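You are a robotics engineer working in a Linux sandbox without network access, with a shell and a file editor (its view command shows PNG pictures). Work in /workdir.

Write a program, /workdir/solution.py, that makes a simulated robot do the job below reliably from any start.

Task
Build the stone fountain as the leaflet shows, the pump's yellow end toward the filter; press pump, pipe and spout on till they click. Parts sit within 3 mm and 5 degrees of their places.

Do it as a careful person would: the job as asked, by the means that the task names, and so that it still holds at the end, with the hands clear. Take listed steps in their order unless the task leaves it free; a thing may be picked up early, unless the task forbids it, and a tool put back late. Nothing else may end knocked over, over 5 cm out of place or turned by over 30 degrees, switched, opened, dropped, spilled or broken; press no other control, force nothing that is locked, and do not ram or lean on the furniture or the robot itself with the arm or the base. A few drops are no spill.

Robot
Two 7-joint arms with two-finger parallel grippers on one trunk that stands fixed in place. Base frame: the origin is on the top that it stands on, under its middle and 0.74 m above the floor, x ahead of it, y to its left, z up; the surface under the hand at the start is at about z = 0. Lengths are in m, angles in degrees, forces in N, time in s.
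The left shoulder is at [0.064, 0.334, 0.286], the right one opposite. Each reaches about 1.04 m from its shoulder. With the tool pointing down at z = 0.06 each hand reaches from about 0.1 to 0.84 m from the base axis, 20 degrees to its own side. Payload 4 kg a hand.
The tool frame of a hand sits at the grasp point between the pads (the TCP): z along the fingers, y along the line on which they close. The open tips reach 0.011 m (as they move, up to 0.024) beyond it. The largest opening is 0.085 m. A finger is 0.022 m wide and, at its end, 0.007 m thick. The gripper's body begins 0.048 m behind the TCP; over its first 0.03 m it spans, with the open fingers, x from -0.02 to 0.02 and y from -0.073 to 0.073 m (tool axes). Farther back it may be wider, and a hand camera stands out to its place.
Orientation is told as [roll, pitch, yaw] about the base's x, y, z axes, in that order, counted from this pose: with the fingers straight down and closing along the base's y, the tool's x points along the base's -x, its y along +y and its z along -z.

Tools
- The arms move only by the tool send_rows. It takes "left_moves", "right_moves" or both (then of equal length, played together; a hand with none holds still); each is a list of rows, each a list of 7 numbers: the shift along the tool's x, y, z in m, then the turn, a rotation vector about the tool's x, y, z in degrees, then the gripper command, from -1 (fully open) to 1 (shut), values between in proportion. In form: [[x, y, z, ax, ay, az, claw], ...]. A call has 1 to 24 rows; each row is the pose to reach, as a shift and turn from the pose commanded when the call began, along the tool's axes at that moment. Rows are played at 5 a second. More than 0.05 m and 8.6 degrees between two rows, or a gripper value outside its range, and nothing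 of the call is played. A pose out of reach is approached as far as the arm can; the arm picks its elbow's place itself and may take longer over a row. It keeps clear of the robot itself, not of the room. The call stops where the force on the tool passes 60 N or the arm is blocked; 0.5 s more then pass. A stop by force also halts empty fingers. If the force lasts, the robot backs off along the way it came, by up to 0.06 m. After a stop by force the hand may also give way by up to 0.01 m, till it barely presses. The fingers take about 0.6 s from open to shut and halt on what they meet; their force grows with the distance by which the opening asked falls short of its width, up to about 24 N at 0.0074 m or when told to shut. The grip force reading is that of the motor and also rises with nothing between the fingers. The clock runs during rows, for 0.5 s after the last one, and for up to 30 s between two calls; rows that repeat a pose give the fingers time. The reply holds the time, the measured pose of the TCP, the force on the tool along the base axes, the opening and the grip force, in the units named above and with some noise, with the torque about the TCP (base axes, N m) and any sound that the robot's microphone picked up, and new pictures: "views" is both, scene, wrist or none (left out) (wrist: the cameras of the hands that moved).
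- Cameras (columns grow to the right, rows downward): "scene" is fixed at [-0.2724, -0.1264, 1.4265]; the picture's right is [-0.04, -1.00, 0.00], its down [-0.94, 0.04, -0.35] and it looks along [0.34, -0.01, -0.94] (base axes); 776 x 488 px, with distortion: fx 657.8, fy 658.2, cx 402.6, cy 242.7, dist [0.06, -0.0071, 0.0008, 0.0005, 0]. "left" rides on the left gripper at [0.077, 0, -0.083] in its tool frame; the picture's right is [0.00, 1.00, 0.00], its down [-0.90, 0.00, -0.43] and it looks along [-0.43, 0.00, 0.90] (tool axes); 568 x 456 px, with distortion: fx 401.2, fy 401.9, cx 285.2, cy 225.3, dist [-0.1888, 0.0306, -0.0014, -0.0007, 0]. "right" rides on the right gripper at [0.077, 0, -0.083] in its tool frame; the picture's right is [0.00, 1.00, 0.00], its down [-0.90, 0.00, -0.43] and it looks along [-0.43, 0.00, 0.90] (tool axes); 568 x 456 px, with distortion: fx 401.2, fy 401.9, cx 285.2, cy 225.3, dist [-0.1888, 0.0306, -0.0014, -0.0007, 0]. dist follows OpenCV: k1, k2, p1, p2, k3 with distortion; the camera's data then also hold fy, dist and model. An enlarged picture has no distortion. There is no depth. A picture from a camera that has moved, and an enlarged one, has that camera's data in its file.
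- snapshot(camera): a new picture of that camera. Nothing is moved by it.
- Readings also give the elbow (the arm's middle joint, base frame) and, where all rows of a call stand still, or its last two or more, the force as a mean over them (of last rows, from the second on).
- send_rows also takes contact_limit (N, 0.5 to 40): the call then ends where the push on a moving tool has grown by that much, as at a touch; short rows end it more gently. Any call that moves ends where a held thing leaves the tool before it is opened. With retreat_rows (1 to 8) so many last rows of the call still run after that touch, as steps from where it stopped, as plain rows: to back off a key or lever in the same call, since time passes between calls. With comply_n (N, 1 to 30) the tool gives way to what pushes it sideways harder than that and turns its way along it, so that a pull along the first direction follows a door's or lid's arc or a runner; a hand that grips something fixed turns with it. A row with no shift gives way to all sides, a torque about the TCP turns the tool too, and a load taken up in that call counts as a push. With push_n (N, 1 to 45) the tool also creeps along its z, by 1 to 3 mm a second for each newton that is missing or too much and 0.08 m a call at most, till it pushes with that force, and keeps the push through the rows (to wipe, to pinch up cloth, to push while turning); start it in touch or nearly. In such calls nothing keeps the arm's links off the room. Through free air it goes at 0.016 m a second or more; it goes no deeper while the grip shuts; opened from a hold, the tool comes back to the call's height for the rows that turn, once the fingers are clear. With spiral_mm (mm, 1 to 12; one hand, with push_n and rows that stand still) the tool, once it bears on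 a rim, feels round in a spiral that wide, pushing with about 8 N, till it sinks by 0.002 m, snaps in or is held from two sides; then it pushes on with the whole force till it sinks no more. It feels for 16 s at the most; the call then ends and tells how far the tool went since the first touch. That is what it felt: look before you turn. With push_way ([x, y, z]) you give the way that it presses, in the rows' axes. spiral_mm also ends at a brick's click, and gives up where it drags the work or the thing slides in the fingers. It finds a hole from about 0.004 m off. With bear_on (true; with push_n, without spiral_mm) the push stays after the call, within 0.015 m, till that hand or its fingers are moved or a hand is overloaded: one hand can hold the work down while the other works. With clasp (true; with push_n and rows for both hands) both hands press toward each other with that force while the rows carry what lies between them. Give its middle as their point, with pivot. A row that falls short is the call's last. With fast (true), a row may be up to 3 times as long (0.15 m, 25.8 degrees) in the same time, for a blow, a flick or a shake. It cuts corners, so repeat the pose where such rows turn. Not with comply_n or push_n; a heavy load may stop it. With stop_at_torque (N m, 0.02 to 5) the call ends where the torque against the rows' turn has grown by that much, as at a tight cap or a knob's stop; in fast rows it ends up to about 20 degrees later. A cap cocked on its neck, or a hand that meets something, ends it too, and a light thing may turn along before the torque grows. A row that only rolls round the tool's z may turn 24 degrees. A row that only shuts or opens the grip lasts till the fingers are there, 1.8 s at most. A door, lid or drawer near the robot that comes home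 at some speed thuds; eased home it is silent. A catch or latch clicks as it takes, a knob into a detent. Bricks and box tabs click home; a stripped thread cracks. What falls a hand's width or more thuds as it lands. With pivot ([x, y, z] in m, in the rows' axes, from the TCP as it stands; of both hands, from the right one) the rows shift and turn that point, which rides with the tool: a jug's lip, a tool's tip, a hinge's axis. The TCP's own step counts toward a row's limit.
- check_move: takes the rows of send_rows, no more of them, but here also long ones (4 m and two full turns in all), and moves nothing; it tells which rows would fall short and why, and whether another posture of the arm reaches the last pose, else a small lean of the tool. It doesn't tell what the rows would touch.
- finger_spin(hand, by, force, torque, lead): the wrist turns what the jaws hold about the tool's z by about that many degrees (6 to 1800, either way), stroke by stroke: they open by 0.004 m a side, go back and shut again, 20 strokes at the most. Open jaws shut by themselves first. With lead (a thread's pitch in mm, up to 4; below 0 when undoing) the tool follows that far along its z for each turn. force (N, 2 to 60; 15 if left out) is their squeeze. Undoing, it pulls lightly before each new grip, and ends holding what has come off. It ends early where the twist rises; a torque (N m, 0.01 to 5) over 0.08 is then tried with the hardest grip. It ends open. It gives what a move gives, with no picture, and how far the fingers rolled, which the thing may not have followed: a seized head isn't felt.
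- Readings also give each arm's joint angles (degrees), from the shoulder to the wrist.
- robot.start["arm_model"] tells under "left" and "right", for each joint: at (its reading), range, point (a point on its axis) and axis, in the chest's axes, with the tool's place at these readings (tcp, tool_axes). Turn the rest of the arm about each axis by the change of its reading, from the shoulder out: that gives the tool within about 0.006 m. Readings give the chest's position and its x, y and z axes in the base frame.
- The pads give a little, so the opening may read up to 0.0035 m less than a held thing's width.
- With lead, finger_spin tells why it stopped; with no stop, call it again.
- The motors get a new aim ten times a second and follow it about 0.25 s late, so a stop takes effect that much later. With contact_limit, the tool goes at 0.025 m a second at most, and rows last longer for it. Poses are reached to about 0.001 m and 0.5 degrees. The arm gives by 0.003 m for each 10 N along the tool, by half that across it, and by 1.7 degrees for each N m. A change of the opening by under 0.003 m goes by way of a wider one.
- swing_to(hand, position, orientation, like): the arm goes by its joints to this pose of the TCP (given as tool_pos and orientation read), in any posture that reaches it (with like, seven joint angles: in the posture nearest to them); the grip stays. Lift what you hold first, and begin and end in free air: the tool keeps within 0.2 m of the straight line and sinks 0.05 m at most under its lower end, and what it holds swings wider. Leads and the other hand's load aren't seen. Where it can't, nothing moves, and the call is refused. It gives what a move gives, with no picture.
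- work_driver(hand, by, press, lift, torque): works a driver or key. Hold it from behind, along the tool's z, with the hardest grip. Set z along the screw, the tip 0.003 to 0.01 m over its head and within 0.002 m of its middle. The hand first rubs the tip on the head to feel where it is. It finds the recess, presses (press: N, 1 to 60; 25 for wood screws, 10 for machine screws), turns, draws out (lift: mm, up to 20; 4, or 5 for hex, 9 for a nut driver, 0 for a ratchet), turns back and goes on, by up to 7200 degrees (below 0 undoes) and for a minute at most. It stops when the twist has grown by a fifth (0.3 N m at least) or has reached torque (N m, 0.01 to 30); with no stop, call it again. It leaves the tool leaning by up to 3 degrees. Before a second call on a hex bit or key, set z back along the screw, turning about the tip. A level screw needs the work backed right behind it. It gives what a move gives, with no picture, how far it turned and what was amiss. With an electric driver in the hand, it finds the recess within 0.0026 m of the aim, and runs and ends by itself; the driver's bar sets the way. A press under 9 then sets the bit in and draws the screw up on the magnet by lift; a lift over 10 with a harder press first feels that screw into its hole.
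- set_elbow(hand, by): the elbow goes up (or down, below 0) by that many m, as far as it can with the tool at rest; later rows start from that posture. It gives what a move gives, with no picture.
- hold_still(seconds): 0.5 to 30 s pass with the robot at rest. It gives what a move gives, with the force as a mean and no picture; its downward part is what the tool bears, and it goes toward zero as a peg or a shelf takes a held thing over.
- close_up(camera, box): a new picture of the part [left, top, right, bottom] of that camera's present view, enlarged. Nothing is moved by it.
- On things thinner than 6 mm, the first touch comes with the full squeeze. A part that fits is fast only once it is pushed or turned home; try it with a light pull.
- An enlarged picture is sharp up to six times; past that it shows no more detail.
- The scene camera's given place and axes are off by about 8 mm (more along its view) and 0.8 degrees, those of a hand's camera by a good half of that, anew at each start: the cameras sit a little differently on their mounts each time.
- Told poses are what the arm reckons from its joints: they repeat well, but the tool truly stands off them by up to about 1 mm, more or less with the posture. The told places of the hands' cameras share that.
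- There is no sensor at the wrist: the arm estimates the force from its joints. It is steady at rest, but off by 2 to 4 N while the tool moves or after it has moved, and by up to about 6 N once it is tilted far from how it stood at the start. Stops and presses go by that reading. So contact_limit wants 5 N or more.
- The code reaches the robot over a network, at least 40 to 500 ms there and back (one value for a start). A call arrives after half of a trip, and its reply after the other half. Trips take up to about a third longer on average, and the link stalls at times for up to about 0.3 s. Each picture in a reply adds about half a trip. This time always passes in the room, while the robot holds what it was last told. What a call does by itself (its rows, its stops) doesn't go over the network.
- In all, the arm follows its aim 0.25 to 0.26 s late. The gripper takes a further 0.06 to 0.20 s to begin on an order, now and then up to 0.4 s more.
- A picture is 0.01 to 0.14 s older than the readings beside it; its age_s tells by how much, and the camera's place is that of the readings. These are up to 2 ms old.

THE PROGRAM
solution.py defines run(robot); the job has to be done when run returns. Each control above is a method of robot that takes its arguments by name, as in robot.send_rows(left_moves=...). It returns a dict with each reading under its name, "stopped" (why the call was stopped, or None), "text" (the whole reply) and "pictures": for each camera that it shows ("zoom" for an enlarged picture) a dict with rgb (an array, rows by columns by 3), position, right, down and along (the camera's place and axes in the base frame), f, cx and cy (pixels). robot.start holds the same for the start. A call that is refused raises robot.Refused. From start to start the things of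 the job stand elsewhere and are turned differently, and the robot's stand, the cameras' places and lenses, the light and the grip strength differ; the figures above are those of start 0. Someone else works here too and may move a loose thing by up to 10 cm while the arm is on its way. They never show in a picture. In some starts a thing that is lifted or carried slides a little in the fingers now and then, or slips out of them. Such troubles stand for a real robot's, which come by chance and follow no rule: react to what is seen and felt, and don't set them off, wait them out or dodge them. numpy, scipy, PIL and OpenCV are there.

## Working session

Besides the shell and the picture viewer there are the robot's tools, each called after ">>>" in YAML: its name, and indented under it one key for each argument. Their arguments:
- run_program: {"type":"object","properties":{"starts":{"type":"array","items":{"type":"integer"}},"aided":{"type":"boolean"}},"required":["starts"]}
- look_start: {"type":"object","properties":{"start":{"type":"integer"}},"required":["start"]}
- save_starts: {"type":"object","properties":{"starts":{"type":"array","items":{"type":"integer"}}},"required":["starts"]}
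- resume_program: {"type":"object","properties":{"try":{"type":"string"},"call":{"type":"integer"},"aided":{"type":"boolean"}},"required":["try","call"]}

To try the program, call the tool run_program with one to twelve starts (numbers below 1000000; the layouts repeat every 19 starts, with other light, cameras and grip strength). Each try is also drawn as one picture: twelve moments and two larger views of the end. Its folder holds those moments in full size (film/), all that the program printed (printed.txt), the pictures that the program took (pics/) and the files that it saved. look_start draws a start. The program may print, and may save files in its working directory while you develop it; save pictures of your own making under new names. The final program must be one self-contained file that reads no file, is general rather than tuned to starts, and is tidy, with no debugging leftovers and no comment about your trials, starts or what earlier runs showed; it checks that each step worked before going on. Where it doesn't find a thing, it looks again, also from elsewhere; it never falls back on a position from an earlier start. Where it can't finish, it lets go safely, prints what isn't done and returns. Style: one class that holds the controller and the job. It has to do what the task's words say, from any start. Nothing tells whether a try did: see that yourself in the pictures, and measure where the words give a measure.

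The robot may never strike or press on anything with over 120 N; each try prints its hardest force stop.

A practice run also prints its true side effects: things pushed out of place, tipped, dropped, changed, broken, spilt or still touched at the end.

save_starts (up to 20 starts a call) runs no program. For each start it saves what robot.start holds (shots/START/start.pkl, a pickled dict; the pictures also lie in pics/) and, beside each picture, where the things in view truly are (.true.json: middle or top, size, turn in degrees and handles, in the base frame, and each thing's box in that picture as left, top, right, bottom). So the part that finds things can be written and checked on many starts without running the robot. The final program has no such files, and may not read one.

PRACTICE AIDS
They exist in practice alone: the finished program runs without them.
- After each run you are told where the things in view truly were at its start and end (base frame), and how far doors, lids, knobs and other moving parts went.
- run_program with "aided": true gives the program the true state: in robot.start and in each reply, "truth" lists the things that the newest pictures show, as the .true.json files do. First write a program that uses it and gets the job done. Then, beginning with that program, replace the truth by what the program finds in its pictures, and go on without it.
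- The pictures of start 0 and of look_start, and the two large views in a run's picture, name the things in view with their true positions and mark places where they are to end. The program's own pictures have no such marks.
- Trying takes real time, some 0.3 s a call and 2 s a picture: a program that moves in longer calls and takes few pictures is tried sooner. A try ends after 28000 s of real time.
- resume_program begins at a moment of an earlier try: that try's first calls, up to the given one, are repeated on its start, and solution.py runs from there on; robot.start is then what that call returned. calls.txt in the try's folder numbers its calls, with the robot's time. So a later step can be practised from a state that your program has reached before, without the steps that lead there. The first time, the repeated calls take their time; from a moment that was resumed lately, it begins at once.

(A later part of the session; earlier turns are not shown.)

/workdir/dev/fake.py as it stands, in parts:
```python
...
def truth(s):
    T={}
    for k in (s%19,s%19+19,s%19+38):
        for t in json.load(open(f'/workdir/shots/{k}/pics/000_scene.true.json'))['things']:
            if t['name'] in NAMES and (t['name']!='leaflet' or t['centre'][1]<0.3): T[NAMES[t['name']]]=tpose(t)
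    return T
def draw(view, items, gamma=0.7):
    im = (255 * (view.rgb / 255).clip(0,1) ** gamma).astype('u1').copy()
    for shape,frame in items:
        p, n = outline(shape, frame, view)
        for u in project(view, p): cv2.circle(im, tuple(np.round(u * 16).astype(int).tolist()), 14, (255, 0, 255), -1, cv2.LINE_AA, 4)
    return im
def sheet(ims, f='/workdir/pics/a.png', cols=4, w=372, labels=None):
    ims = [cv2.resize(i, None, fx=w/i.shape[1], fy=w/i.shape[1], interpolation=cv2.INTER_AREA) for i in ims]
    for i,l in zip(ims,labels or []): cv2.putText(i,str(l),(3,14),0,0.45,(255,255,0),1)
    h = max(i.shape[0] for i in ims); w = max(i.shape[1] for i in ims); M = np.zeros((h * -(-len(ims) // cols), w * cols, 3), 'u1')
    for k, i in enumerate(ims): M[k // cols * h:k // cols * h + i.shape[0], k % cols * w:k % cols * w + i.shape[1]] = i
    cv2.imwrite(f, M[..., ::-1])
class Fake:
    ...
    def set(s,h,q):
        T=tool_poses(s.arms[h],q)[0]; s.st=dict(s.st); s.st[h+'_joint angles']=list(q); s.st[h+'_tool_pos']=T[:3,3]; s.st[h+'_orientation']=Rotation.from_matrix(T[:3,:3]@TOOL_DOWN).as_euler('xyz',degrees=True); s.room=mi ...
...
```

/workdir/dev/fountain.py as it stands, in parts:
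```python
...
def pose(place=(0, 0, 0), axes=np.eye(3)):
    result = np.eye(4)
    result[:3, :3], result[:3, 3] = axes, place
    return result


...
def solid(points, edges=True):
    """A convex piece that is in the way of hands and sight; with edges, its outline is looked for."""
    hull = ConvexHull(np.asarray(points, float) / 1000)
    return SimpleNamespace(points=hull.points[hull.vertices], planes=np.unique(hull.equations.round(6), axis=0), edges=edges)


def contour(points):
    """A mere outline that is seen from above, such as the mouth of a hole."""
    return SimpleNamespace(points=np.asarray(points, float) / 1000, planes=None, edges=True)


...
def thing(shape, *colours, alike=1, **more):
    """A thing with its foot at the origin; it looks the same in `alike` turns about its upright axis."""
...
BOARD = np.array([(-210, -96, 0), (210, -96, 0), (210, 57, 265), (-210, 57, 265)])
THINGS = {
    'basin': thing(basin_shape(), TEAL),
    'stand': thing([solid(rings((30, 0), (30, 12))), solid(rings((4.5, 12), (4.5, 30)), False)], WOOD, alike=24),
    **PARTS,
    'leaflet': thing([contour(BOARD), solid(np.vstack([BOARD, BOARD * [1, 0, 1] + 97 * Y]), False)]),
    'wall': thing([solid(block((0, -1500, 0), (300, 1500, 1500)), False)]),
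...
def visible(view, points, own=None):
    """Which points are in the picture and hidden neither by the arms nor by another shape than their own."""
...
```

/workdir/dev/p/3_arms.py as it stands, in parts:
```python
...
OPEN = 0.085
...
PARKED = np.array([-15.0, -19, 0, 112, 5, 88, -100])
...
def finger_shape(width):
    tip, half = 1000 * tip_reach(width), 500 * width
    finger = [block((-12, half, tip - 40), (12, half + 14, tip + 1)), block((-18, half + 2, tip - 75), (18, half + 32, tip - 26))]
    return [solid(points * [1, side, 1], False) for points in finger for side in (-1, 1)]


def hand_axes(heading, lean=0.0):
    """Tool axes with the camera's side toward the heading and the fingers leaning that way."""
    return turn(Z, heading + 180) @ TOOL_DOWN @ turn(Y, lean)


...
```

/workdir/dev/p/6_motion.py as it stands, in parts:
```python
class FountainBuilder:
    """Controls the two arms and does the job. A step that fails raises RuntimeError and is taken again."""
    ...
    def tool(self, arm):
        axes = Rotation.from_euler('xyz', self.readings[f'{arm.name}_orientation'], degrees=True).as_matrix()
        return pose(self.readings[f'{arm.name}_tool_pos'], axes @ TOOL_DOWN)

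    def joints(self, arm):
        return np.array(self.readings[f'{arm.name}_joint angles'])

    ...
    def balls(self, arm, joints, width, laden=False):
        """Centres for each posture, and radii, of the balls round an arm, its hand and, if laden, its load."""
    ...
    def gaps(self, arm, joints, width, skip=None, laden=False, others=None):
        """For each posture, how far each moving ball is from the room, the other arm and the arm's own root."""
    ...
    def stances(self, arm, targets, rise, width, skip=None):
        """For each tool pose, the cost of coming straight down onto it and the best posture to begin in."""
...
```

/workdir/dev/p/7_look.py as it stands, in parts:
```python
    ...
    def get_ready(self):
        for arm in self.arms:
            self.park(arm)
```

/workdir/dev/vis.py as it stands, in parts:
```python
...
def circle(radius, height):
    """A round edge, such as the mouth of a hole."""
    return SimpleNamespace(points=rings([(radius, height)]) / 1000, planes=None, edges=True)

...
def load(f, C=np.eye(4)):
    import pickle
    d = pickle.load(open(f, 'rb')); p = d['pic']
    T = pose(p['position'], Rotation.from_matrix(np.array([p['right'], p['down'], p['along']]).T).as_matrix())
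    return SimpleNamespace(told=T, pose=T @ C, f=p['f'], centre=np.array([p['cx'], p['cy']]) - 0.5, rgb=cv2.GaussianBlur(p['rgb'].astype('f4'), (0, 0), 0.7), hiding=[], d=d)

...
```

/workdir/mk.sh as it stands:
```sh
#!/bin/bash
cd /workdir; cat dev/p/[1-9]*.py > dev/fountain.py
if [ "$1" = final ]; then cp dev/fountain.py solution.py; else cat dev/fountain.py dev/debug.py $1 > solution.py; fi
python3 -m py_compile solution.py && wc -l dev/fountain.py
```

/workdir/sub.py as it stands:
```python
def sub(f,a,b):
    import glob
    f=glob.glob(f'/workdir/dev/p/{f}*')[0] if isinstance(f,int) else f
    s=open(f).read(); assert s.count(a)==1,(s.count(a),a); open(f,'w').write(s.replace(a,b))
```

>>> run_program:
  starts: [0,2,3,7,20,24,25,27,38,39,40,42]
  aided: true

```text
start 0: the program ran to its end; ended at 17 s after 5 calls; force stops 0; side effects: none; picture: runs/011_start0/film.png
truly, at the start (base frame, m): fountain basin middle [0.26, -0.185, 0.032], turned -91.0 degrees; filter block middle [0.104, -0.087, 0.016], turned 53.0 degrees; basin cover middle [0.293, 0.24, 0.01], turned -62.0 degrees; large black stone middle [0.246, -0.602, 0.012], turned 10.0 degrees; red stone middle [0.226, -0.359, 0.011], turned 25.0 degrees; green stone middle [0.02, -0.46, 0.01], turned -84.0 degrees; small white stone middle [0.344, -0.408, 0.009], turned -116.0 degrees; cordless pump middle [0.127, -0.014, 0.021], turned -163.0 degrees; copper pipe middle [0.268, -0.008, 0.071], turned 109.0 degrees; copper spout middle [0.356, -0.016, 0.012], turned 2.0 degrees; leaflet middle [0.498, -0.189, 0.133], turned -91.0 degrees; peg stand middle [0.268, -0.008, 0.015], turned 109.0 degrees
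truly, at the end (base frame, m): fountain basin middle [0.26, -0.185, 0.032], turned -91.0 degrees; filter block middle [0.104, -0.087, 0.016], turned 53.0 degrees; basin cover middle [0.293, 0.24, 0.01], turned -62.0 degrees; large black stone middle [0.246, -0.602, 0.012], turned 10.0 degrees; red stone middle [0.226, -0.359, 0.011], turned 25.0 degrees; green stone middle [0.02, -0.46, 0.01], turned -84.0 degrees; small white stone middle [0.344, -0.408, 0.009], turned -116.0 degrees; cordless pump middle [0.127, -0.014, 0.021], turned -163.0 degrees; copper pipe middle [0.268, -0.008, 0.071], turned 109.0 degrees; copper spout middle [0.356, -0.016, 0.012], turned 2.0 degrees; pin cap middle [0.229, 0.565, 0.008], turned 90.0 degrees; pin cap middle [0.281, 0.565, 0.008], turned 90.0 degrees; mallet cradle middle [0.062, 0.565, 0.014], turned -90.0 degrees; pin cap middle [0.307, 0.615, 0.008], turned 90.0 degrees; leaflet middle [0.498, -0.189, 0.133], turned -91.0 degrees
  [1] t13 swing l [219.2 399.6 359.3] F[1.8, -0.3, 0.9] o85.1/0  dq 2 q [-17 -19  -1 112   5  88 -99]  
  [2] t16 swing r [ 219.1 -399.2  358.9] F[-0.7, 0.2, 1.0] o85.1/0  dq 1 q [ -16  -19    0  112    5   88 -100]  
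left 0.9383561982252544 [ 0.01 -0.25 -7.19] [0.21 0.09 0.02]
right 0.9256431353934214 [2.5  1.51 3.86] [-0.11  0.01 -0.18]
{'left': array([-0.15,  0.07,  4.74], dtype=float32), 'right': array([-0.16,  0.09,  4.7 ], dtype=float32), 'scene': array([-0.15,  0.07,  4.84], dtype=float32)}

start 2: the program ran to its end; ended at 27 s after 5 calls; force stops 0; side effects: none; picture: runs/011_start2/film.png
truly, at the start (base frame, m): fountain basin middle [0.375, 0.03, 0.032], turned -89.0 degrees; filter block middle [0.131, 0.274, 0.016], turned 137.0 degrees; basin cover middle [0.407, 0.385, 0.01], turned -164.0 degrees; large black stone middle [0.383, -0.212, 0.012], turned -18.0 degrees; red stone middle [0.158, -0.023, 0.011], turned -11.0 degrees; green stone middle [0.432, -0.354, 0.01], turned 9.0 degrees; small white stone middle [0.064, -0.204, 0.009], turned -8.0 degrees; cordless pump middle [0.505, 0.215, 0.021], turned -133.0 degrees; copper pipe middle [0.366, 0.195, 0.071], turned 89.0 degrees; copper spout middle [0.474, -0.189, 0.012], turned -3.0 degrees; leaflet middle [0.627, -0.058, 0.133], turned -91.0 degrees; peg stand middle [0.366, 0.195, 0.015], turned 89.0 degrees
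truly, at the end (base frame, m): fountain basin middle [0.375, 0.03, 0.032], turned -89.0 degrees; filter block middle [0.131, 0.274, 0.016], turned 137.0 degrees; basin cover middle [0.407, 0.385, 0.01], turned -164.0 degrees; large black stone middle [0.383, -0.212, 0.012], turned -18.0 degrees; red stone middle [0.158, -0.023, 0.011], turned -11.0 degrees; green stone middle [0.432, -0.354, 0.01], turned 9.0 degrees; small white stone middle [0.064, -0.204, 0.009], turned -8.0 degrees; cordless pump middle [0.505, 0.215, 0.021], turned -133.0 degrees; copper pipe middle [0.366, 0.195, 0.071], turned 89.0 degrees; copper spout middle [0.474, -0.189, 0.012], turned -3.0 degrees; peg stand middle [0.366, 0.195, 0.015], turned 89.0 degrees
  [1] t13 swing l [219.1 399.3 359.3] F[2.6, 0.7, 0.8] o85.2/0  dq 3 q [-18 -19  -2 112   5  88 -99]  
  [2] t26 swing r [ 219.3 -399.4  359. ] F[0.9, 1.0, 0.5] o85.2/0  dq 2 q [-17 -19  -1 112   5  88 -99]  
left 0.9200432561105083 [-1.43  0.65 -2.44] [ 0.02 -0.28 -0.05]
right 0.919664034086469 [-3.28  3.63  3.73] [ 0.11  0.21 -0.15]
{'left': array([-0.15,  0.09,  4.8 ], dtype=float32), 'right': array([-0.17,  0.09,  4.73], dtype=float32), 'scene': array([-0.12,  0.07,  4.66], dtype=float32)}

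start 3: the program ran to its end; ended at 19 s after 5 calls; force stops 0; side effects: none; picture: runs/011_start3/film.png
truly, at the start (base frame, m): fountain basin middle [0.347, -0.19, 0.032], turned -90.0 degrees; filter block middle [0.165, -0.124, 0.016], turned 6.0 degrees; basin cover middle [0.262, 0.192, 0.01], turned -108.0 degrees; large black stone middle [0.423, -0.532, 0.012], turned -51.0 degrees; red stone middle [0.295, -0.389, 0.011], turned -4.0 degrees; green stone middle [0.143, -0.471, 0.01], turned 55.0 degrees; small white stone middle [0.18, -0.252, 0.009], turned -126.0 degrees; cordless pump middle [0.523, 0.082, 0.021], turned 30.0 degrees; copper pipe middle [0.325, -0.007, 0.071], turned 96.0 degrees; copper spout middle [0.447, -0.033, 0.012], turned 98.0 degrees; leaflet middle [0.621, -0.24, 0.133], turned -90.0 degrees; peg stand middle [0.325, -0.007, 0.015], turned 96.0 degrees
truly, at the end (base frame, m): fountain basin middle [0.347, -0.19, 0.032], turned -90.0 degrees; filter block middle [0.165, -0.124, 0.016], turned 6.0 degrees; basin cover middle [0.262, 0.192, 0.01], turned -108.0 degrees; large black stone middle [0.423, -0.532, 0.012], turned -51.0 degrees; red stone middle [0.295, -0.389, 0.011], turned -4.0 degrees; green stone middle [0.143, -0.471, 0.01], turned 55.0 degrees; small white stone middle [0.18, -0.252, 0.009], turned -126.0 degrees; cordless pump middle [0.523, 0.082, 0.021], turned 30.0 degrees; copper pipe middle [0.325, -0.007, 0.071], turned 96.0 degrees; copper spout middle [0.447, -0.033, 0.012], turned 98.0 degrees; mallet cradle middle [0.162, 0.565, 0.014], turned -90.0 degrees; pin cap middle [0.277, 0.565, 0.008], turned 90.0 degrees; pin cap middle [0.329, 0.565, 0.008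], turned 90.0 degrees; mallet cradle middle [0.162, 0.62, 0.014], turned -90.0 degrees; pin cap middle [0.381, 0.565, 0.008], turned 90.0 degrees
  [1] t13 swing l [219.3 399.6 359.3] F[-1.1, -1.0, 0.9] o85.0/0  dq 2 q [-17 -19  -1 112   5  88 -99]  
  [2] t16 swing r [ 218.5 -398.8  359.5] F[1.2, 0.6, 0.1] o85.0/0  dq 1 q [ -16  -19   -1  112    5   88 -100]  
left 0.8959853160551313 [ 0.38  3.6  -2.87] [ 0.18 -0.15 -0.23]
right 0.9173751178930662 [ 1.37 -1.79 -0.66] [ 0.19  0.2  -0.11]
{'left': array([-0.14,  0.1 ,  4.81], dtype=float32), 'right': array([-0.15,  0.12,  4.86], dtype=float32), 'scene': array([-0.21,  0.14,  4.69], dtype=float32)}

start 7: the program ran to its end; ended at 28 s after 6 calls; force stops 0; side effects: none; picture: runs/011_start7/film.png
truly, at the start (base frame, m): fountain basin middle [0.379, -0.08, 0.032], turned -91.0 degrees; filter block middle [0.138, 0.206, 0.016], turned 77.0 degrees; basin cover middle [0.496, 0.278, 0.01], turned -18.0 degrees; large black stone middle [0.368, -0.335, 0.012], turned -115.0 degrees; red stone middle [0.176, -0.272, 0.011], turned -45.0 degrees; green stone middle [0.203, -0.437, 0.01], turned -111.0 degrees; small white stone middle [0.466, -0.252, 0.009], turned 162.0 degrees; cordless pump middle [0.217, 0.049, 0.021], turned -142.0 degrees; copper pipe middle [0.299, 0.109, 0.071], turned 95.0 degrees; copper spout middle [0.452, -0.354, 0.012], turned 147.0 degrees; peg stand middle [0.299, 0.109, 0.015], turned 95.0 degrees; leaflet middle [0.615, -0.141, 0.133], turned -92.0 degrees
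truly, at the end (base frame, m): fountain basin middle [0.379, -0.08, 0.032], turned -91.0 degrees; filter block middle [0.138, 0.206, 0.016], turned 77.0 degrees; basin cover middle [0.496, 0.278, 0.01], turned -18.0 degrees; large black stone middle [0.368, -0.335, 0.012], turned -115.0 degrees; red stone middle [0.176, -0.272, 0.011], turned -45.0 degrees; green stone middle [0.203, -0.437, 0.01], turned -111.0 degrees; small white stone middle [0.466, -0.252, 0.009], turned 162.0 degrees; cordless pump middle [0.217, 0.049, 0.021], turned -142.0 degrees; copper pipe middle [0.299, 0.109, 0.071], turned 95.0 degrees; copper spout middle [0.452, -0.354, 0.012], turned 147.0 degrees; mallet cradle middle [0.162, 0.665, 0.014], turned -90.0 degrees; pin cap middle [0.277, 0.665, 0.008], turned 90.0 degrees
  [1] t2 swing l [444.1 113.6 359.6] F[-0.4, -0.8, 1.2] o85.2/0  dq 0 q [  8  21 -33  75  11  88 141]  
  [2] t14 swing l [219.4 398.5 358.9] F[1.4, 0.2, 1.1] o85.2/0  dq 2 q [-17 -19  -1 112   5  88 -99]  
  [3] t27 swing r [ 218.4 -399.   359.2] F[0.4, -1.6, -0.5] o85.2/0  dq 1 q [ -16  -19   -1  112    5   88 -100]  
left 0.8400863448275149 [ 2.89 -5.94 -3.37] [ 0.21 -0.15 -0.05]
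right 0.9241943030115533 [-6.56 -0.5   1.75] [ 0.09 -0.04 -0.67]
{'left': array([-0.17,  0.17,  4.88], dtype=float32), 'right': array([-0.19,  0.15,  4.64], dtype=float32), 'scene': array([-0.17,  0.13,  4.79], dtype=float32)}

start 20: the program ran to its end; ended at 20 s after 6 calls; force stops 0; side effects: none; picture: runs/011_start20/film.png
truly, at the start (base frame, m): fountain basin middle [0.386, -0.081, 0.032], turned -93.0 degrees; filter block middle [0.256, 0.203, 0.016], turned -91.0 degrees; basin cover middle [0.53, 0.273, 0.01], turned 81.0 degrees; large black stone middle [0.476, -0.465, 0.012], turned -77.0 degrees; red stone middle [0.085, -0.207, 0.011], turned -111.0 degrees; green stone middle [0.253, -0.308, 0.01], turned 113.0 degrees; small white stone middle [0.219, -0.424, 0.009], turned 44.0 degrees; cordless pump middle [0.141, 0.235, 0.021], turned 8.0 degrees; copper pipe middle [0.363, 0.121, 0.071], turned 62.0 degrees; copper spout middle [0.356, -0.363, 0.012], turned -139.0 degrees; peg stand middle [0.363, 0.121, 0.015], turned 62.0 degrees; leaflet middle [0.626, -0.128, 0.133], turned -88.0 degrees
truly, at the end (base frame, m): fountain basin middle [0.386, -0.081, 0.032], turned -93.0 degrees; filter block middle [0.256, 0.203, 0.016], turned -91.0 degrees; basin cover middle [0.53, 0.273, 0.01], turned 81.0 degrees; large black stone middle [0.476, -0.465, 0.012], turned -77.0 degrees; red stone middle [0.085, -0.207, 0.011], turned -111.0 degrees; green stone middle [0.253, -0.308, 0.01], turned 113.0 degrees; small white stone middle [0.219, -0.424, 0.009], turned 44.0 degrees; cordless pump middle [0.141, 0.235, 0.021], turned 8.0 degrees; copper pipe middle [0.363, 0.121, 0.071], turned 62.0 degrees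; copper spout middle [0.356, -0.363, 0.012], turned -139.0 degrees
  [1] t2 swing l [449.5  94.7 359.6] F[0.0, 0.3, 0.7] o85.3/0  dq 1 q [ 13  22 -28  72  10  88 140]  
  [2] t15 swing l [219.4 399.  359.4] F[1.6, 1.4, 0.3] o85.3/0  dq 2 q [-17 -19  -2 112   5  88 -99]  
  [3] t19 swing r [ 219.1 -398.7  358.5] F[3.2, 1.7, 0.8] o85.3/0  dq 1 q [-16 -19   0 112   5  88 -99]  
left 0.9224678561833488 [0.1  2.35 2.35] [ 0.08  0.14 -0.23]
right 0.9145490707370487 [ 0.44  6.1  -3.43] [ 0.05 -0.05 -0.17]
{'left': array([-0.14,  0.11,  5.02], dtype=float32), 'right': array([-0.13,  0.11,  4.64], dtype=float32), 'scene': array([-0.16,  0.11,  4.8 ], dtype=float32)}

start 24: the program ran to its end; ended at 26 s after 5 calls; force stops 0; side effects: none; picture: runs/011_start24/film.png
truly, at the start (base frame, m): fountain basin middle [0.291, -0.032, 0.032], turned -94.0 degrees; filter block middle [0.057, 0.181, 0.016], turned 173.0 degrees; basin cover middle [0.433, 0.317, 0.01], turned 58.0 degrees; large black stone middle [0.413, -0.38, 0.012], turned 59.0 degrees; red stone middle [0.095, -0.212, 0.011], turned -144.0 degrees; green stone middle [0.305, -0.426, 0.01], turned 143.0 degrees; small white stone middle [0.429, -0.248, 0.009], turned -61.0 degrees; cordless pump middle [0.237, 0.181, 0.021], turned 103.0 degrees; copper pipe middle [0.328, 0.136, 0.071], turned 89.0 degrees; copper spout middle [0.296, -0.265, 0.012], turned -69.0 degrees; leaflet middle [0.583, -0.072, 0.133], turned -90.0 degrees; peg stand middle [0.328, 0.136, 0.015], turned 89.0 degrees
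truly, at the end (base frame, m): fountain basin middle [0.291, -0.032, 0.032], turned -94.0 degrees; filter block middle [0.057, 0.181, 0.016], turned 173.0 degrees; basin cover middle [0.433, 0.317, 0.01], turned 58.0 degrees; large black stone middle [0.413, -0.38, 0.012], turned 59.0 degrees; red stone middle [0.095, -0.212, 0.011], turned -144.0 degrees; green stone middle [0.305, -0.426, 0.01], turned 143.0 degrees; small white stone middle [0.429, -0.248, 0.009], turned -61.0 degrees; cordless pump middle [0.237, 0.181, 0.021], turned 103.0 degrees; copper pipe middle [0.328, 0.136, 0.071], turned 89.0 degrees; copper spout middle [0.296, -0.265, 0.012], turned -69.0 degrees
  [1] t13 swing l [218.5 398.9 359.4] F[-0.5, 0.7, 1.2] o85.3/0  dq 2 q [-16 -19  -1 112   5  88 -99]  
  [2] t26 swing r [ 219.5 -399.1  358.4] F[0.6, 1.0, 0.4] o85.3/0  dq 2 q [-17 -19  -2 112   5  88 -99]  
left 0.8763953425105538 [-5.56  0.8   4.72] [-0.05  0.02  0.2 ]
right 0.9436610143373388 [ 0.23  0.24 -1.04] [ 0.   -0.08  0.05]
{'left': array([-0.15,  0.08,  5.09], dtype=float32), 'right': array([-0.15,  0.06,  4.9 ], dtype=float32), 'scene': array([-0.14,  0.1 ,  4.89], dtype=float32)}

start 25: the program ran to its end; ended at 29 s after 8 calls; force stops 0; side effects: none; picture: runs/011_start25/film.png
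truly, at the start (base frame, m): fountain basin middle [0.373, -0.106, 0.032], turned -102.0 degrees; filter block middle [0.199, 0.248, 0.016], turned 106.0 degrees; basin cover middle [0.562, 0.281, 0.01], turned -102.0 degrees; large black stone middle [0.405, -0.506, 0.012], turned -117.0 degrees; red stone middle [0.189, -0.328, 0.011], turned -121.0 degrees; green stone middle [0.294, -0.415, 0.01], turned -175.0 degrees; small white stone middle [0.457, -0.317, 0.009], turned -81.0 degrees; cordless pump middle [0.231, 0.186, 0.021], turned -107.0 degrees; copper pipe middle [0.393, 0.129, 0.071], turned 70.0 degrees; copper spout middle [0.165, -0.068, 0.012], turned -108.0 degrees; leaflet middle [0.621, -0.14, 0.133], turned -90.0 degrees; peg stand middle [0.393, 0.129, 0.015], turned 70.0 degrees
truly, at the end (base frame, m): fountain basin middle [0.373, -0.106, 0.032], turned -102.0 degrees; filter block middle [0.199, 0.248, 0.016], turned 106.0 degrees; basin cover middle [0.562, 0.281, 0.01], turned -102.0 degrees; large black stone middle [0.405, -0.506, 0.012], turned -117.0 degrees; red stone middle [0.189, -0.328, 0.011], turned -121.0 degrees; green stone middle [0.294, -0.415, 0.01], turned -175.0 degrees; small white stone middle [0.457, -0.317, 0.009], turned -81.0 degrees; cordless pump middle [0.231, 0.186, 0.021], turned -107.0 degrees; copper pipe middle [0.393, 0.129, 0.071], turned 70.0 degrees; copper spout middle [0.165, -0.068, 0.012], turned -108.0 degrees
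  [1] t13 swing l [219. 399. 359.] F[1.3, 0.1, -2.3] o85.3/0  dq 2 q [-17 -19  -1 112   5  88 -99]  
  [2] t14 swing r [ 428.8 -330.1  379.1] F[-0.1, -0.7, -1.1] o85.3/0  dq 0 q [122 -38  74  87  38 102 137]  
  [3] t21 swing r [ 318.9 -372.5  378.3] F[-1.1, -0.4, 0.5] o85.3/0  dq 3 q [ 53 -23  37 108  19  82  14]  
  [4] t27 swing r [ 218.1 -397.2  378. ] F[-0.6, -0.6, -0.4] o85.3/0  dq 0 q [ -15  -19    0  109    5   92 -100]  
  [5] t28 swing r [ 218.9 -399.5  358.9] F[-0.2, -0.3, 0.2] o85.3/0  dq 0 q [ -15  -19    0  112    5   88 -100]  
left 0.8578864146650453 [ 7.69 -4.    3.52] [-0.03 -0.06 -0.26]
right 0.9014678558059862 [ -2.28   2.36 -11.09] [0.14 0.1  0.1 ]
{'left': array([-0.22,  0.17,  4.96], dtype=float32), 'right': array([-0.2 ,  0.12,  4.7 ], dtype=float32), 'scene': array([-0.18,  0.12,  4.74], dtype=float32)}

start 27: the program ran to its end; ended at 27 s after 5 calls; force stops 0; side effects: none; picture: runs/011_start27/film.png
truly, at the start (base frame, m): fountain basin middle [0.364, -0.086, 0.032], turned -86.0 degrees; filter block middle [0.193, -0.063, 0.016], turned -56.0 degrees; basin cover middle [0.409, 0.269, 0.01], turned 13.0 degrees; large black stone middle [0.334, -0.528, 0.012], turned -107.0 degrees; red stone middle [0.185, -0.292, 0.011], turned -44.0 degrees; green stone middle [0.302, -0.268, 0.01], turned -127.0 degrees; small white stone middle [0.444, -0.261, 0.009], turned -178.0 degrees; cordless pump middle [0.157, -0.173, 0.021], turned -5.0 degrees; copper pipe middle [0.351, 0.09, 0.071], turned 98.0 degrees; copper spout middle [0.292, -0.349, 0.012], turned 65.0 degrees; leaflet middle [0.63, -0.254, 0.133], turned -89.0 degrees; peg stand middle [0.351, 0.09, 0.015], turned 98.0 degrees
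truly, at the end (base frame, m): fountain basin middle [0.364, -0.086, 0.032], turned -86.0 degrees; filter block middle [0.193, -0.063, 0.016], turned -56.0 degrees; basin cover middle [0.409, 0.269, 0.01], turned 13.0 degrees; large black stone middle [0.334, -0.528, 0.012], turned -107.0 degrees; red stone middle [0.185, -0.292, 0.011], turned -44.0 degrees; green stone middle [0.302, -0.268, 0.01], turned -127.0 degrees; small white stone middle [0.444, -0.261, 0.009], turned -178.0 degrees; cordless pump middle [0.157, -0.173, 0.021], turned -5.0 degrees; copper pipe middle [0.351, 0.09, 0.071], turned 98.0 degrees; copper spout middle [0.292, -0.349, 0.012], turned 65.0 degrees; mallet cradle middle [0.162, 0.665, 0.014], turned -90.0 degrees
  [1] t13 swing l [219.  398.9 359. ] F[-2.9, -1.6, -1.3] o85.2/0  dq 2 q [-17 -19  -1 112   4  88 -99]  
  [2] t26 swing r [ 218.7 -399.2  359.4] F[0.0, 0.2, -0.1] o85.2/0  dq 2 q [-17 -19  -1 112   5  88 -99]  
left 0.8951469507708566 [ 3.31  2.04 -4.38] [0.1  0.01 0.1 ]
right 0.9082580611608231 [ 0.67 -1.42  4.95] [0.15 0.09 0.13]
{'left': array([-0.19,  0.11,  4.63], dtype=float32), 'right': array([-0.2 ,  0.1 ,  4.46], dtype=float32), 'scene': array([-0.18,  0.1 ,  4.48], dtype=float32)}

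start 38: the program ran to its end; ended at 20 s after 7 calls; force stops 0; side effects: none; picture: runs/011_start38/film.png
truly, at the start (base frame, m): fountain basin middle [0.26, -0.185, 0.032], turned -91.0 degrees; filter block middle [0.104, -0.087, 0.016], turned 53.0 degrees; basin cover middle [0.293, 0.24, 0.01], turned -62.0 degrees; large black stone middle [0.246, -0.602, 0.012], turned 10.0 degrees; red stone middle [0.226, -0.359, 0.011], turned 25.0 degrees; green stone middle [0.02, -0.46, 0.01], turned -84.0 degrees; small white stone middle [0.344, -0.408, 0.009], turned -116.0 degrees; cordless pump middle [0.127, -0.014, 0.021], turned -163.0 degrees; copper pipe middle [0.268, -0.008, 0.071], turned 109.0 degrees; copper spout middle [0.356, -0.016, 0.012], turned 2.0 degrees; leaflet middle [0.498, -0.189, 0.133], turned -91.0 degrees; peg stand middle [0.268, -0.008, 0.015], turned 109.0 degrees
truly, at the end (base frame, m): fountain basin middle [0.26, -0.185, 0.032], turned -91.0 degrees; filter block middle [0.104, -0.087, 0.016], turned 53.0 degrees; basin cover middle [0.293, 0.24, 0.01], turned -62.0 degrees; large black stone middle [0.246, -0.602, 0.012], turned 10.0 degrees; red stone middle [0.226, -0.359, 0.011], turned 25.0 degrees; green stone middle [0.02, -0.46, 0.01], turned -84.0 degrees; small white stone middle [0.344, -0.408, 0.009], turned -116.0 degrees; cordless pump middle [0.127, -0.014, 0.021], turned -163.0 degrees; copper pipe middle [0.268, -0.008, 0.071], turned 109.0 degrees; copper spout middle [0.356, -0.016, 0.012], turned 2.0 degrees; pin cap middle [0.229, 0.565, 0.008], turned 90.0 degrees; pin cap middle [0.177, 0.565, 0.008], turned 90.0 degrees; leaflet middle [0.498, -0.189, 0.133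], turned -91.0 degrees
  [1] t12 swing l [218.9 399.1 358.7] F[-0.4, -0.6, 2.2] o85.0/0  dq 1 q [ -16  -19   -1  112    5   88 -100]  
  [2] t15 swing r [ 355.1 -406.7  407.6] F[0.9, 0.3, -0.6] o85.0/0  dq 1 q [  20    1   42   88   -6   96 -139]  
  [3] t17 swing r [ 269.9 -385.4  407.2] F[-0.7, 1.2, -0.9] o85.0/0  dq 2 q [  -3  -11   13   98   -2   96 -118]  
  [4] t19 swing r [ 218.8 -399.3  359.2] F[0.4, 0.8, -0.1] o85.0/0  dq 1 q [-16 -19   0 112   5  88 -99]  
left 0.918000570778505 [-2.   -4.16 -2.89] [ 0.09 -0.08  0.13]
right 0.9533739247322365 [1.72 4.99 5.53] [ 0.03  0.01 -0.37]
{'left': array([-0.14,  0.09,  4.82], dtype=float32), 'right': array([-0.18,  0.1 ,  4.75], dtype=float32), 'scene': array([-0.13,  0.08,  4.75], dtype=float32)}

start 39: the program ran to its end; ended at 18 s after 5 calls; force stops 0; side effects: none; picture: runs/011_start39/film.png
truly, at the start (base frame, m): fountain basin middle [0.386, -0.081, 0.032], turned -93.0 degrees; filter block middle [0.256, 0.203, 0.016], turned -91.0 degrees; basin cover middle [0.53, 0.273, 0.01], turned 81.0 degrees; large black stone middle [0.476, -0.465, 0.012], turned -77.0 degrees; red stone middle [0.085, -0.207, 0.011], turned -111.0 degrees; green stone middle [0.253, -0.308, 0.01], turned 113.0 degrees; small white stone middle [0.219, -0.424, 0.009], turned 44.0 degrees; cordless pump middle [0.141, 0.235, 0.021], turned 8.0 degrees; copper pipe middle [0.363, 0.121, 0.071], turned 62.0 degrees; copper spout middle [0.356, -0.363, 0.012], turned -139.0 degrees; leaflet middle [0.626, -0.128, 0.133], turned -88.0 degrees; peg stand middle [0.363, 0.121, 0.015], turned 62.0 degrees
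truly, at the end (base frame, m): fountain basin middle [0.386, -0.081, 0.032], turned -93.0 degrees; filter block middle [0.256, 0.203, 0.016], turned -91.0 degrees; basin cover middle [0.53, 0.273, 0.01], turned 81.0 degrees; large black stone middle [0.476, -0.465, 0.012], turned -77.0 degrees; red stone middle [0.085, -0.207, 0.011], turned -111.0 degrees; green stone middle [0.253, -0.308, 0.01], turned 113.0 degrees; small white stone middle [0.219, -0.424, 0.009], turned 44.0 degrees; cordless pump middle [0.141, 0.235, 0.021], turned 8.0 degrees; copper pipe middle [0.363, 0.121, 0.071], turned 62.0 degrees; copper spout middle [0.356, -0.363, 0.012], turned -139.0 degrees
  [1] t13 swing l [218.8 399.3 359.3] F[0.9, 0.8, -1.1] o85.3/0  dq 2 q [-17 -19  -1 112   5  88 -99]  
  [2] t17 swing r [ 218.6 -398.7  358.9] F[-2.4, 1.0, 0.1] o85.3/0  dq 1 q [ -16  -19   -1  112    5   88 -100]  
left 0.8140317645926274 [-0.19  0.78 -1.25] [0.12 0.27 0.04]
right 0.9351691495195991 [1.97 5.87 9.19] [-0.02 -0.11 -0.04]
{'left': array([-0.16,  0.11,  4.98], dtype=float32), 'right': array([-0.16,  0.09,  4.84], dtype=float32), 'scene': array([-0.16,  0.09,  5.02], dtype=float32)}

start 40: the program ran to its end; ended at 18 s after 5 calls; force stops 0; side effects: none; picture: runs/011_start40/film.png
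truly, at the start (base frame, m): fountain basin middle [0.375, 0.03, 0.032], turned -89.0 degrees; filter block middle [0.131, 0.274, 0.016], turned 137.0 degrees; basin cover middle [0.407, 0.385, 0.01], turned -164.0 degrees; large black stone middle [0.383, -0.212, 0.012], turned -18.0 degrees; red stone middle [0.158, -0.023, 0.011], turned -11.0 degrees; green stone middle [0.432, -0.354, 0.01], turned 9.0 degrees; small white stone middle [0.064, -0.204, 0.009], turned -8.0 degrees; cordless pump middle [0.505, 0.215, 0.021], turned -133.0 degrees; copper pipe middle [0.366, 0.195, 0.071], turned 89.0 degrees; copper spout middle [0.474, -0.189, 0.012], turned -3.0 degrees; peg stand middle [0.366, 0.195, 0.015], turned 89.0 degrees; leaflet middle [0.627, -0.058, 0.133], turned -91.0 degrees
truly, at the end (base frame, m): fountain basin middle [0.375, 0.03, 0.032], turned -89.0 degrees; filter block middle [0.131, 0.274, 0.016], turned 137.0 degrees; basin cover middle [0.407, 0.385, 0.01], turned -164.0 degrees; large black stone middle [0.383, -0.212, 0.012], turned -18.0 degrees; red stone middle [0.158, -0.023, 0.011], turned -11.0 degrees; green stone middle [0.432, -0.354, 0.01], turned 9.0 degrees; small white stone middle [0.064, -0.204, 0.009], turned -8.0 degrees; cordless pump middle [0.505, 0.215, 0.021], turned -133.0 degrees; copper pipe middle [0.366, 0.195, 0.071], turned 89.0 degrees; copper spout middle [0.474, -0.189, 0.012], turned -3.0 degrees; peg stand middle [0.366, 0.195, 0.015], turned 89.0 degrees
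  [1] t4 swing l [219.1 399.5 358.6] F[1.2, -0.6, -1.6] o85.3/0  dq 1 q [-16 -19  -1 112   5  88 -99]  
  [2] t17 swing r [ 219.  -398.9  359.3] F[1.1, -0.5, -1.1] o85.3/0  dq 2 q [-17 -19  -1 112   5  88 -99]  
left 0.8882941327076181 [ 2.26  0.97 -7.48] [ 0.13  0.19 -0.28]
right 0.852057569311578 [ 1.7   3.8  -9.21] [0.16 0.05 0.36]
{'left': array([-0.15,  0.11,  4.74], dtype=float32), 'right': array([-0.16,  0.11,  4.64], dtype=float32), 'scene': array([-0.16,  0.12,  4.73], dtype=float32)}

start 42: the program ran to its end; ended at 26 s after 5 calls; force stops 0; side effects: none; picture: runs/011_start42/film.png
truly, at the start (base frame, m): fountain basin middle [0.367, -0.086, 0.032], turned -101.0 degrees; filter block middle [0.115, 0.179, 0.016], turned -107.0 degrees; basin cover middle [0.453, 0.337, 0.01], turned 171.0 degrees; large black stone middle [0.422, -0.357, 0.012], turned 92.0 degrees; red stone middle [0.172, -0.224, 0.011], turned 167.0 degrees; green stone middle [0.302, -0.374, 0.01], turned 85.0 degrees; small white stone middle [0.273, -0.273, 0.009], turned 74.0 degrees; cordless pump middle [0.287, 0.261, 0.021], turned -141.0 degrees; copper pipe middle [0.265, 0.096, 0.071], turned 93.0 degrees; copper spout middle [0.483, -0.254, 0.012], turned -38.0 degrees; leaflet middle [0.63, -0.191, 0.133], turned -91.0 degrees; peg stand middle [0.265, 0.096, 0.015], turned 93.0 degrees
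truly, at the end (base frame, m): fountain basin middle [0.367, -0.086, 0.032], turned -101.0 degrees; filter block middle [0.115, 0.179, 0.016], turned -107.0 degrees; basin cover middle [0.453, 0.337, 0.01], turned 171.0 degrees; large black stone middle [0.422, -0.357, 0.012], turned 92.0 degrees; red stone middle [0.172, -0.224, 0.011], turned 167.0 degrees; green stone middle [0.302, -0.374, 0.01], turned 85.0 degrees; small white stone middle [0.273, -0.273, 0.009], turned 74.0 degrees; cordless pump middle [0.287, 0.261, 0.021], turned -141.0 degrees; copper pipe middle [0.265, 0.096, 0.071], turned 93.0 degrees; copper spout middle [0.483, -0.254, 0.012], turned -38.0 degrees; mallet cradle middle [0.162, 0.665, 0.014], turned -90.0 degrees
  [1] t13 swing l [218.8 398.9 358.8] F[0.1, -0.3, -1.2] o85.3/0  dq 1 q [-16 -19  -1 112   5  88 -99]  
  [2] t26 swing r [ 219.6 -399.3  359.3] F[-0.5, -1.6, 0.1] o85.3/0  dq 2 q [-18 -19  -2 112   5  88 -99]  
left 0.9021898455768603 [-6.17  1.19  2.64] [ 0.08 -0.13  0.01]
right 0.9509865663943399 [1.14 2.06 4.39] [ 0.01 -0.41 -0.48]
{'left': array([-0.15,  0.11,  4.83], dtype=float32), 'right': array([-0.16,  0.09,  4.69], dtype=float32), 'scene': array([-0.15, -0.  ,  4.84], dtype=float32)}
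```

```bash
cd /workdir
python3 - <<'E'
import sys; sys.path.insert(0,'dev')
from fake import *
ims=[]
for s in (0,2,39,42):
    V,T=pickle.load(open(f'runs/011_start{s}/survey.pkl','rb')); P=truth(s)
    for v in V:
        im=draw(v,[(THINGS[n].shape,F) for n,F in P.items()],1); ims.append(im)
sheet(ims,cols=3,w=490)
E
```

```text
(no output)
```

View /workdir/pics/a.png

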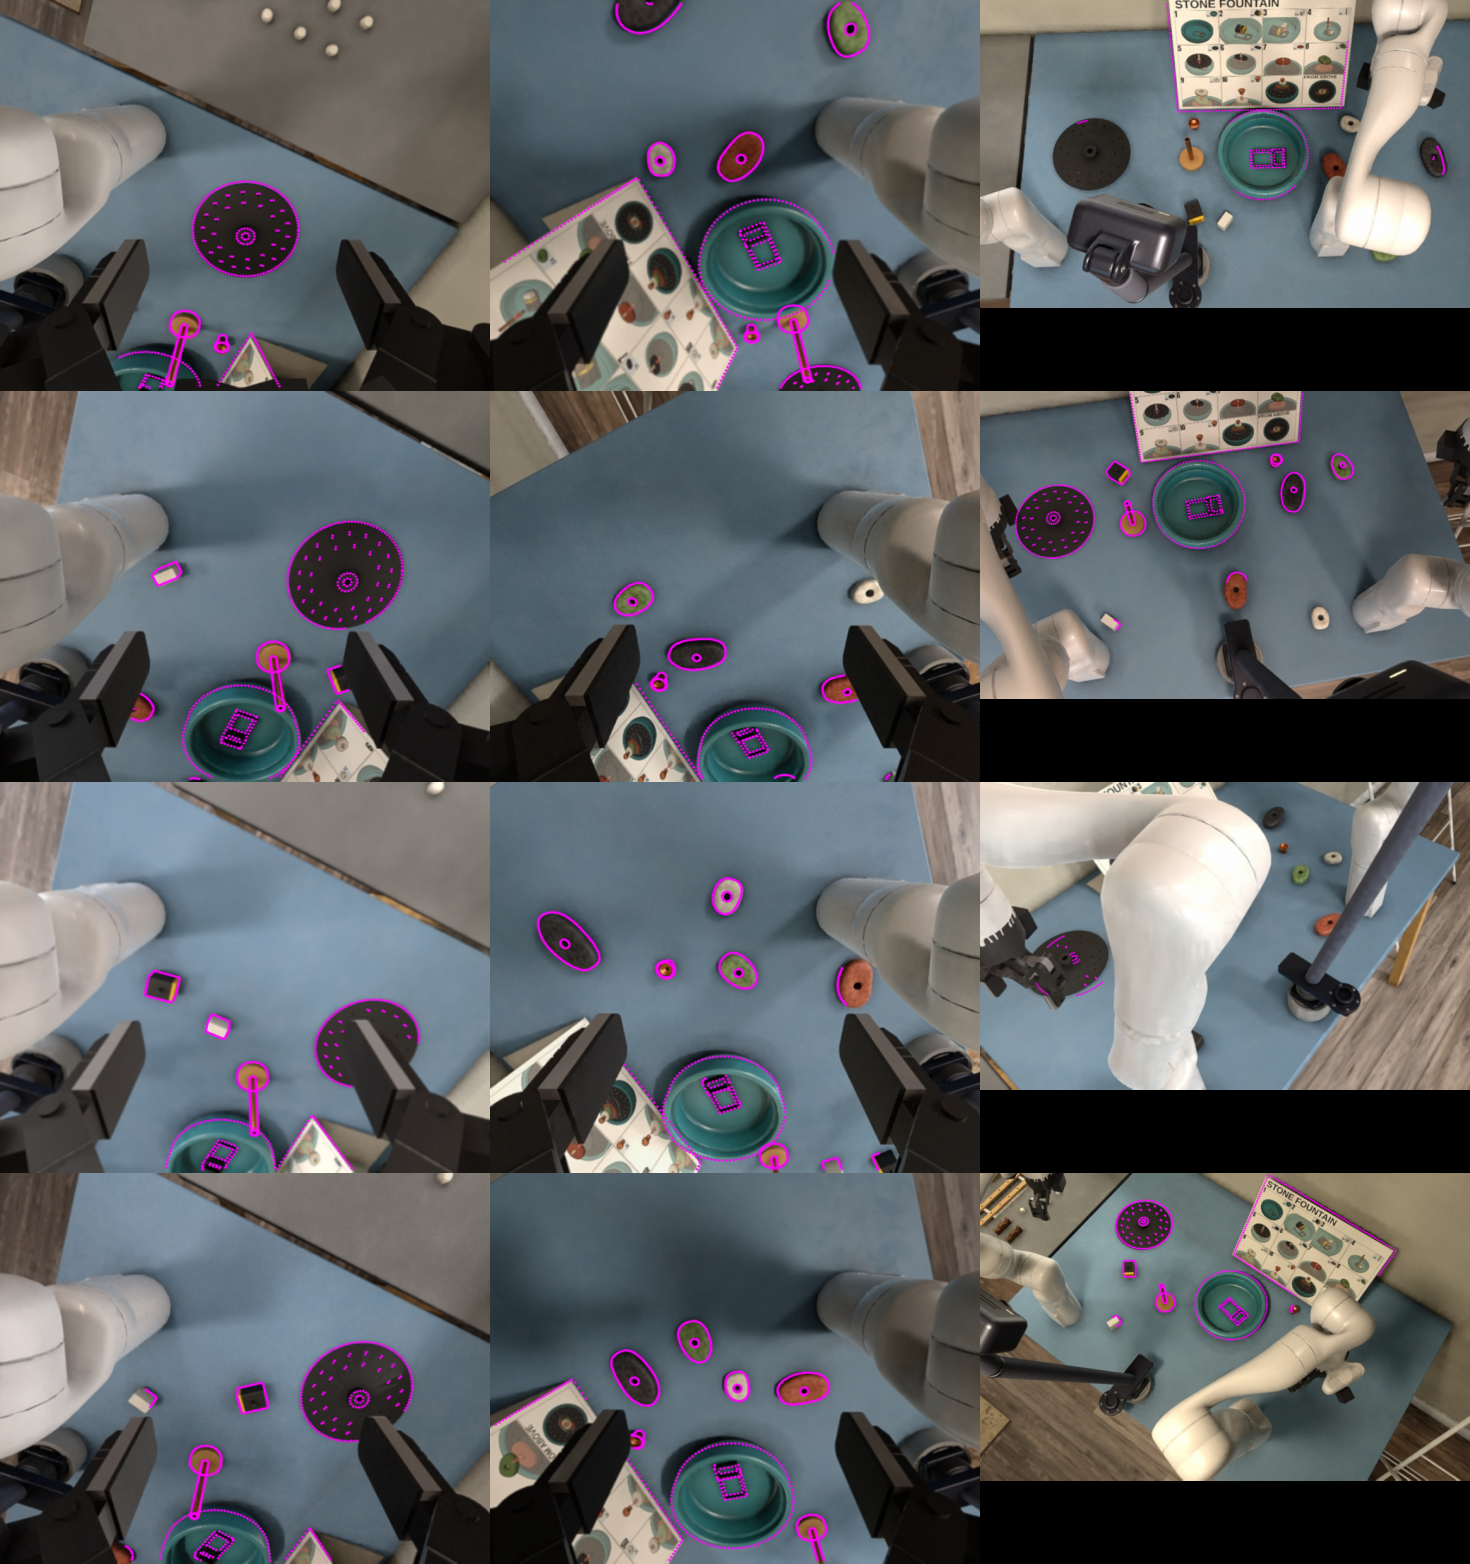

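```bash
cd /workdir && python3 - <<'E'
import sys; sys.path.insert(0,'dev')
from fake import *
r=Fake(2); b=FountainBuilder(r); b.get_ready()
for arm in b.arms:
  for c,h,l in [((0.27,0.27,0.56),-50,33),((0.33,0.36,0.56),0,25),((0.25,0.25,0.5),-110,25),((0.3,0.4,0.5),90,20)]:
    R=hand_axes(h*arm.side,l); T=pose(np.array(c)*[1,arm.side,1]-R@arm.mount[:3,3],R); cost,q=b.stances(arm,T[None],0,OPEN); print(arm.name,c,h,l,T[:3,3],cost,q)
E
```

```text
left (0.27, 0.27, 0.56) -50 33 [0.26 0.28 0.45] [0.79] [[ 24.82 -34.83  22.54 108.61 -10.83  80.76  46.17]]
left (0.33, 0.36, 0.56) 0 25 [0.3  0.36 0.45] [0.41] [[ 48.91 -34.53  19.27 104.36  23.3   86.22 -27.69]]
left (0.25, 0.25, 0.5) -110 25 [0.26 0.28 0.39] [1.19] [[-16.76  -7.53   0.07 102.9  159.95 -99.64 -53.94]]
left (0.3, 0.4, 0.5) 90 20 [0.3  0.36 0.4 ] [0.17] [[  18.04   -8.53    0.15  101.2    19.06   93.49 -107.76]]
right (0.27, 0.27, 0.56) -50 33 [ 0.26 -0.28  0.45] [0.87] [[ -6.56 -29.34  14.18 108.76 -23.86  87.71  68.11]]
right (0.33, 0.36, 0.56) 0 25 [ 0.3  -0.36  0.45] [0.48] [[ 19.15 -29.93  11.91 104.49   9.2   80.01  -7.09]]
right (0.25, 0.25, 0.5) -110 25 [ 0.26 -0.28  0.39] [1.19] [[-17.08  -7.67   0.09 103.23 160.04 -99.58 -53.53]]
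right (0.3, 0.4, 0.5) 90 20 [ 0.3  -0.36  0.4 ] [0.17] [[  18.15   -8.23    0.17  101.19   19.04   93.26 -107.94]]
```

```bash
cd /workdir && python3 - <<'E'
import sys; sys.path.insert(0,'dev')
from sub import sub
sub(7,"view.balls = centres[far], 1.25 * radii[far]","view.balls = centres[far], radii[far]")
sub(7,"if name not in ('wall', 'side', 'unseen')]","if name not in ROOM]")
sub(2,"""    'leaflet': thing([contour(BOARD), solid(np.vstack([BOARD, BOARD * [1, 0, 1] + 97 * Y]), False)]),
""","""    'leaflet': thing([contour(BOARD), solid(np.vstack([BOARD, BOARD * [1, 0, 1] + 97 * Y]), False)]),
}
ROOM = {
""")
sub(2,"""(-30, 120, 900)), False)]),
}
""","""(-30, 120, 900)), False)]),
}
THINGS.update(ROOM)
""")
E
./mk.sh; cat > /tmp/t.py <<'E'
import sys; sys.path.insert(0,'dev')
from fake import *
r=Fake(2); b=FountainBuilder(r); b.get_ready()
g=np.stack(np.meshgrid(np.linspace(0.7,-0.1,160),np.linspace(0.65,-0.8,290),[0.01],indexing='ij'),-1).reshape(-1,3)
ims=[]
for q in [(-20,-25,0,100,-15,84,50),(35,-15,0,95,0,75,30),(-15,-19,0,112,5,88,-100),(-20,-25,0,100,0,80,0),(60,-20,0,110,0,75,0),(-10,-10,0,95,15,85,-70)]:
    M=np.zeros((len(g),3))
    for k,arm in enumerate(b.arms):
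        b.readings=r.set(arm.name,np.array(q,float)); T=b.tool(arm)
        v=SimpleNamespace(pose=T@arm.mount,f=323.6,centre=np.array([284,221]),rgb=np.zeros((453,568,3)),hiding=[(finger_shape(OPEN),T)])
        c,rad=b.balls(arm,b.joints(arm),OPEN); far=norm(c[0]-v.pose[:3,3],axis=1)>.16; v.balls=c[0][far],rad[far]
        M[:,k]=visible(v,g)*150
    print(q,T[:3,3],v.pose[:3,3],(np.abs(c[0,:,1])+rad).max().round(2),b.gaps(arm,b.joints(arm),OPEN,others=PARKED).min().round(3))
    M=M.reshape(160,290,3).astype('u1').copy()
    for s in range(9):
        for n,F in truth(s).items(): cv2.circle(M,(int((0.65-F[1,3])*200),int((0.7-F[0,3])*200)),{'basin':22,'cover':19}.get(n,2),(255,255,255),1)
    ims.append(M)
sheet(ims,cols=3,w=440)
E
python3 /tmp/t.py
```

```text
707 dev/fountain.py
(-20, -25, 0, 100, -15, 84, 50) [ 0.31 -0.33  0.47] [ 0.33 -0.31  0.58] 0.44 0.035
(35, -15, 0, 95, 0, 75, 30) [ 0.33 -0.14  0.47] [ 0.33 -0.09  0.57] 0.47 0.035
(-15, -19, 0, 112, 5, 88, -100) [ 0.22 -0.4   0.36] [ 0.19 -0.46  0.45] 0.49 0.035
(-20, -25, 0, 100, 0, 80, 0) [ 0.3  -0.42  0.47] [ 0.33 -0.43  0.58] 0.48 0.035
(60, -20, 0, 110, 0, 75, 0) [ 0.18 -0.11  0.38] [ 0.21 -0.07  0.48] 0.54 -0.012
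(-10, -10, 0, 95, 15, 85, -70) [ 0.33 -0.46  0.43] [ 0.34 -0.51  0.54] 0.53 0.009
```

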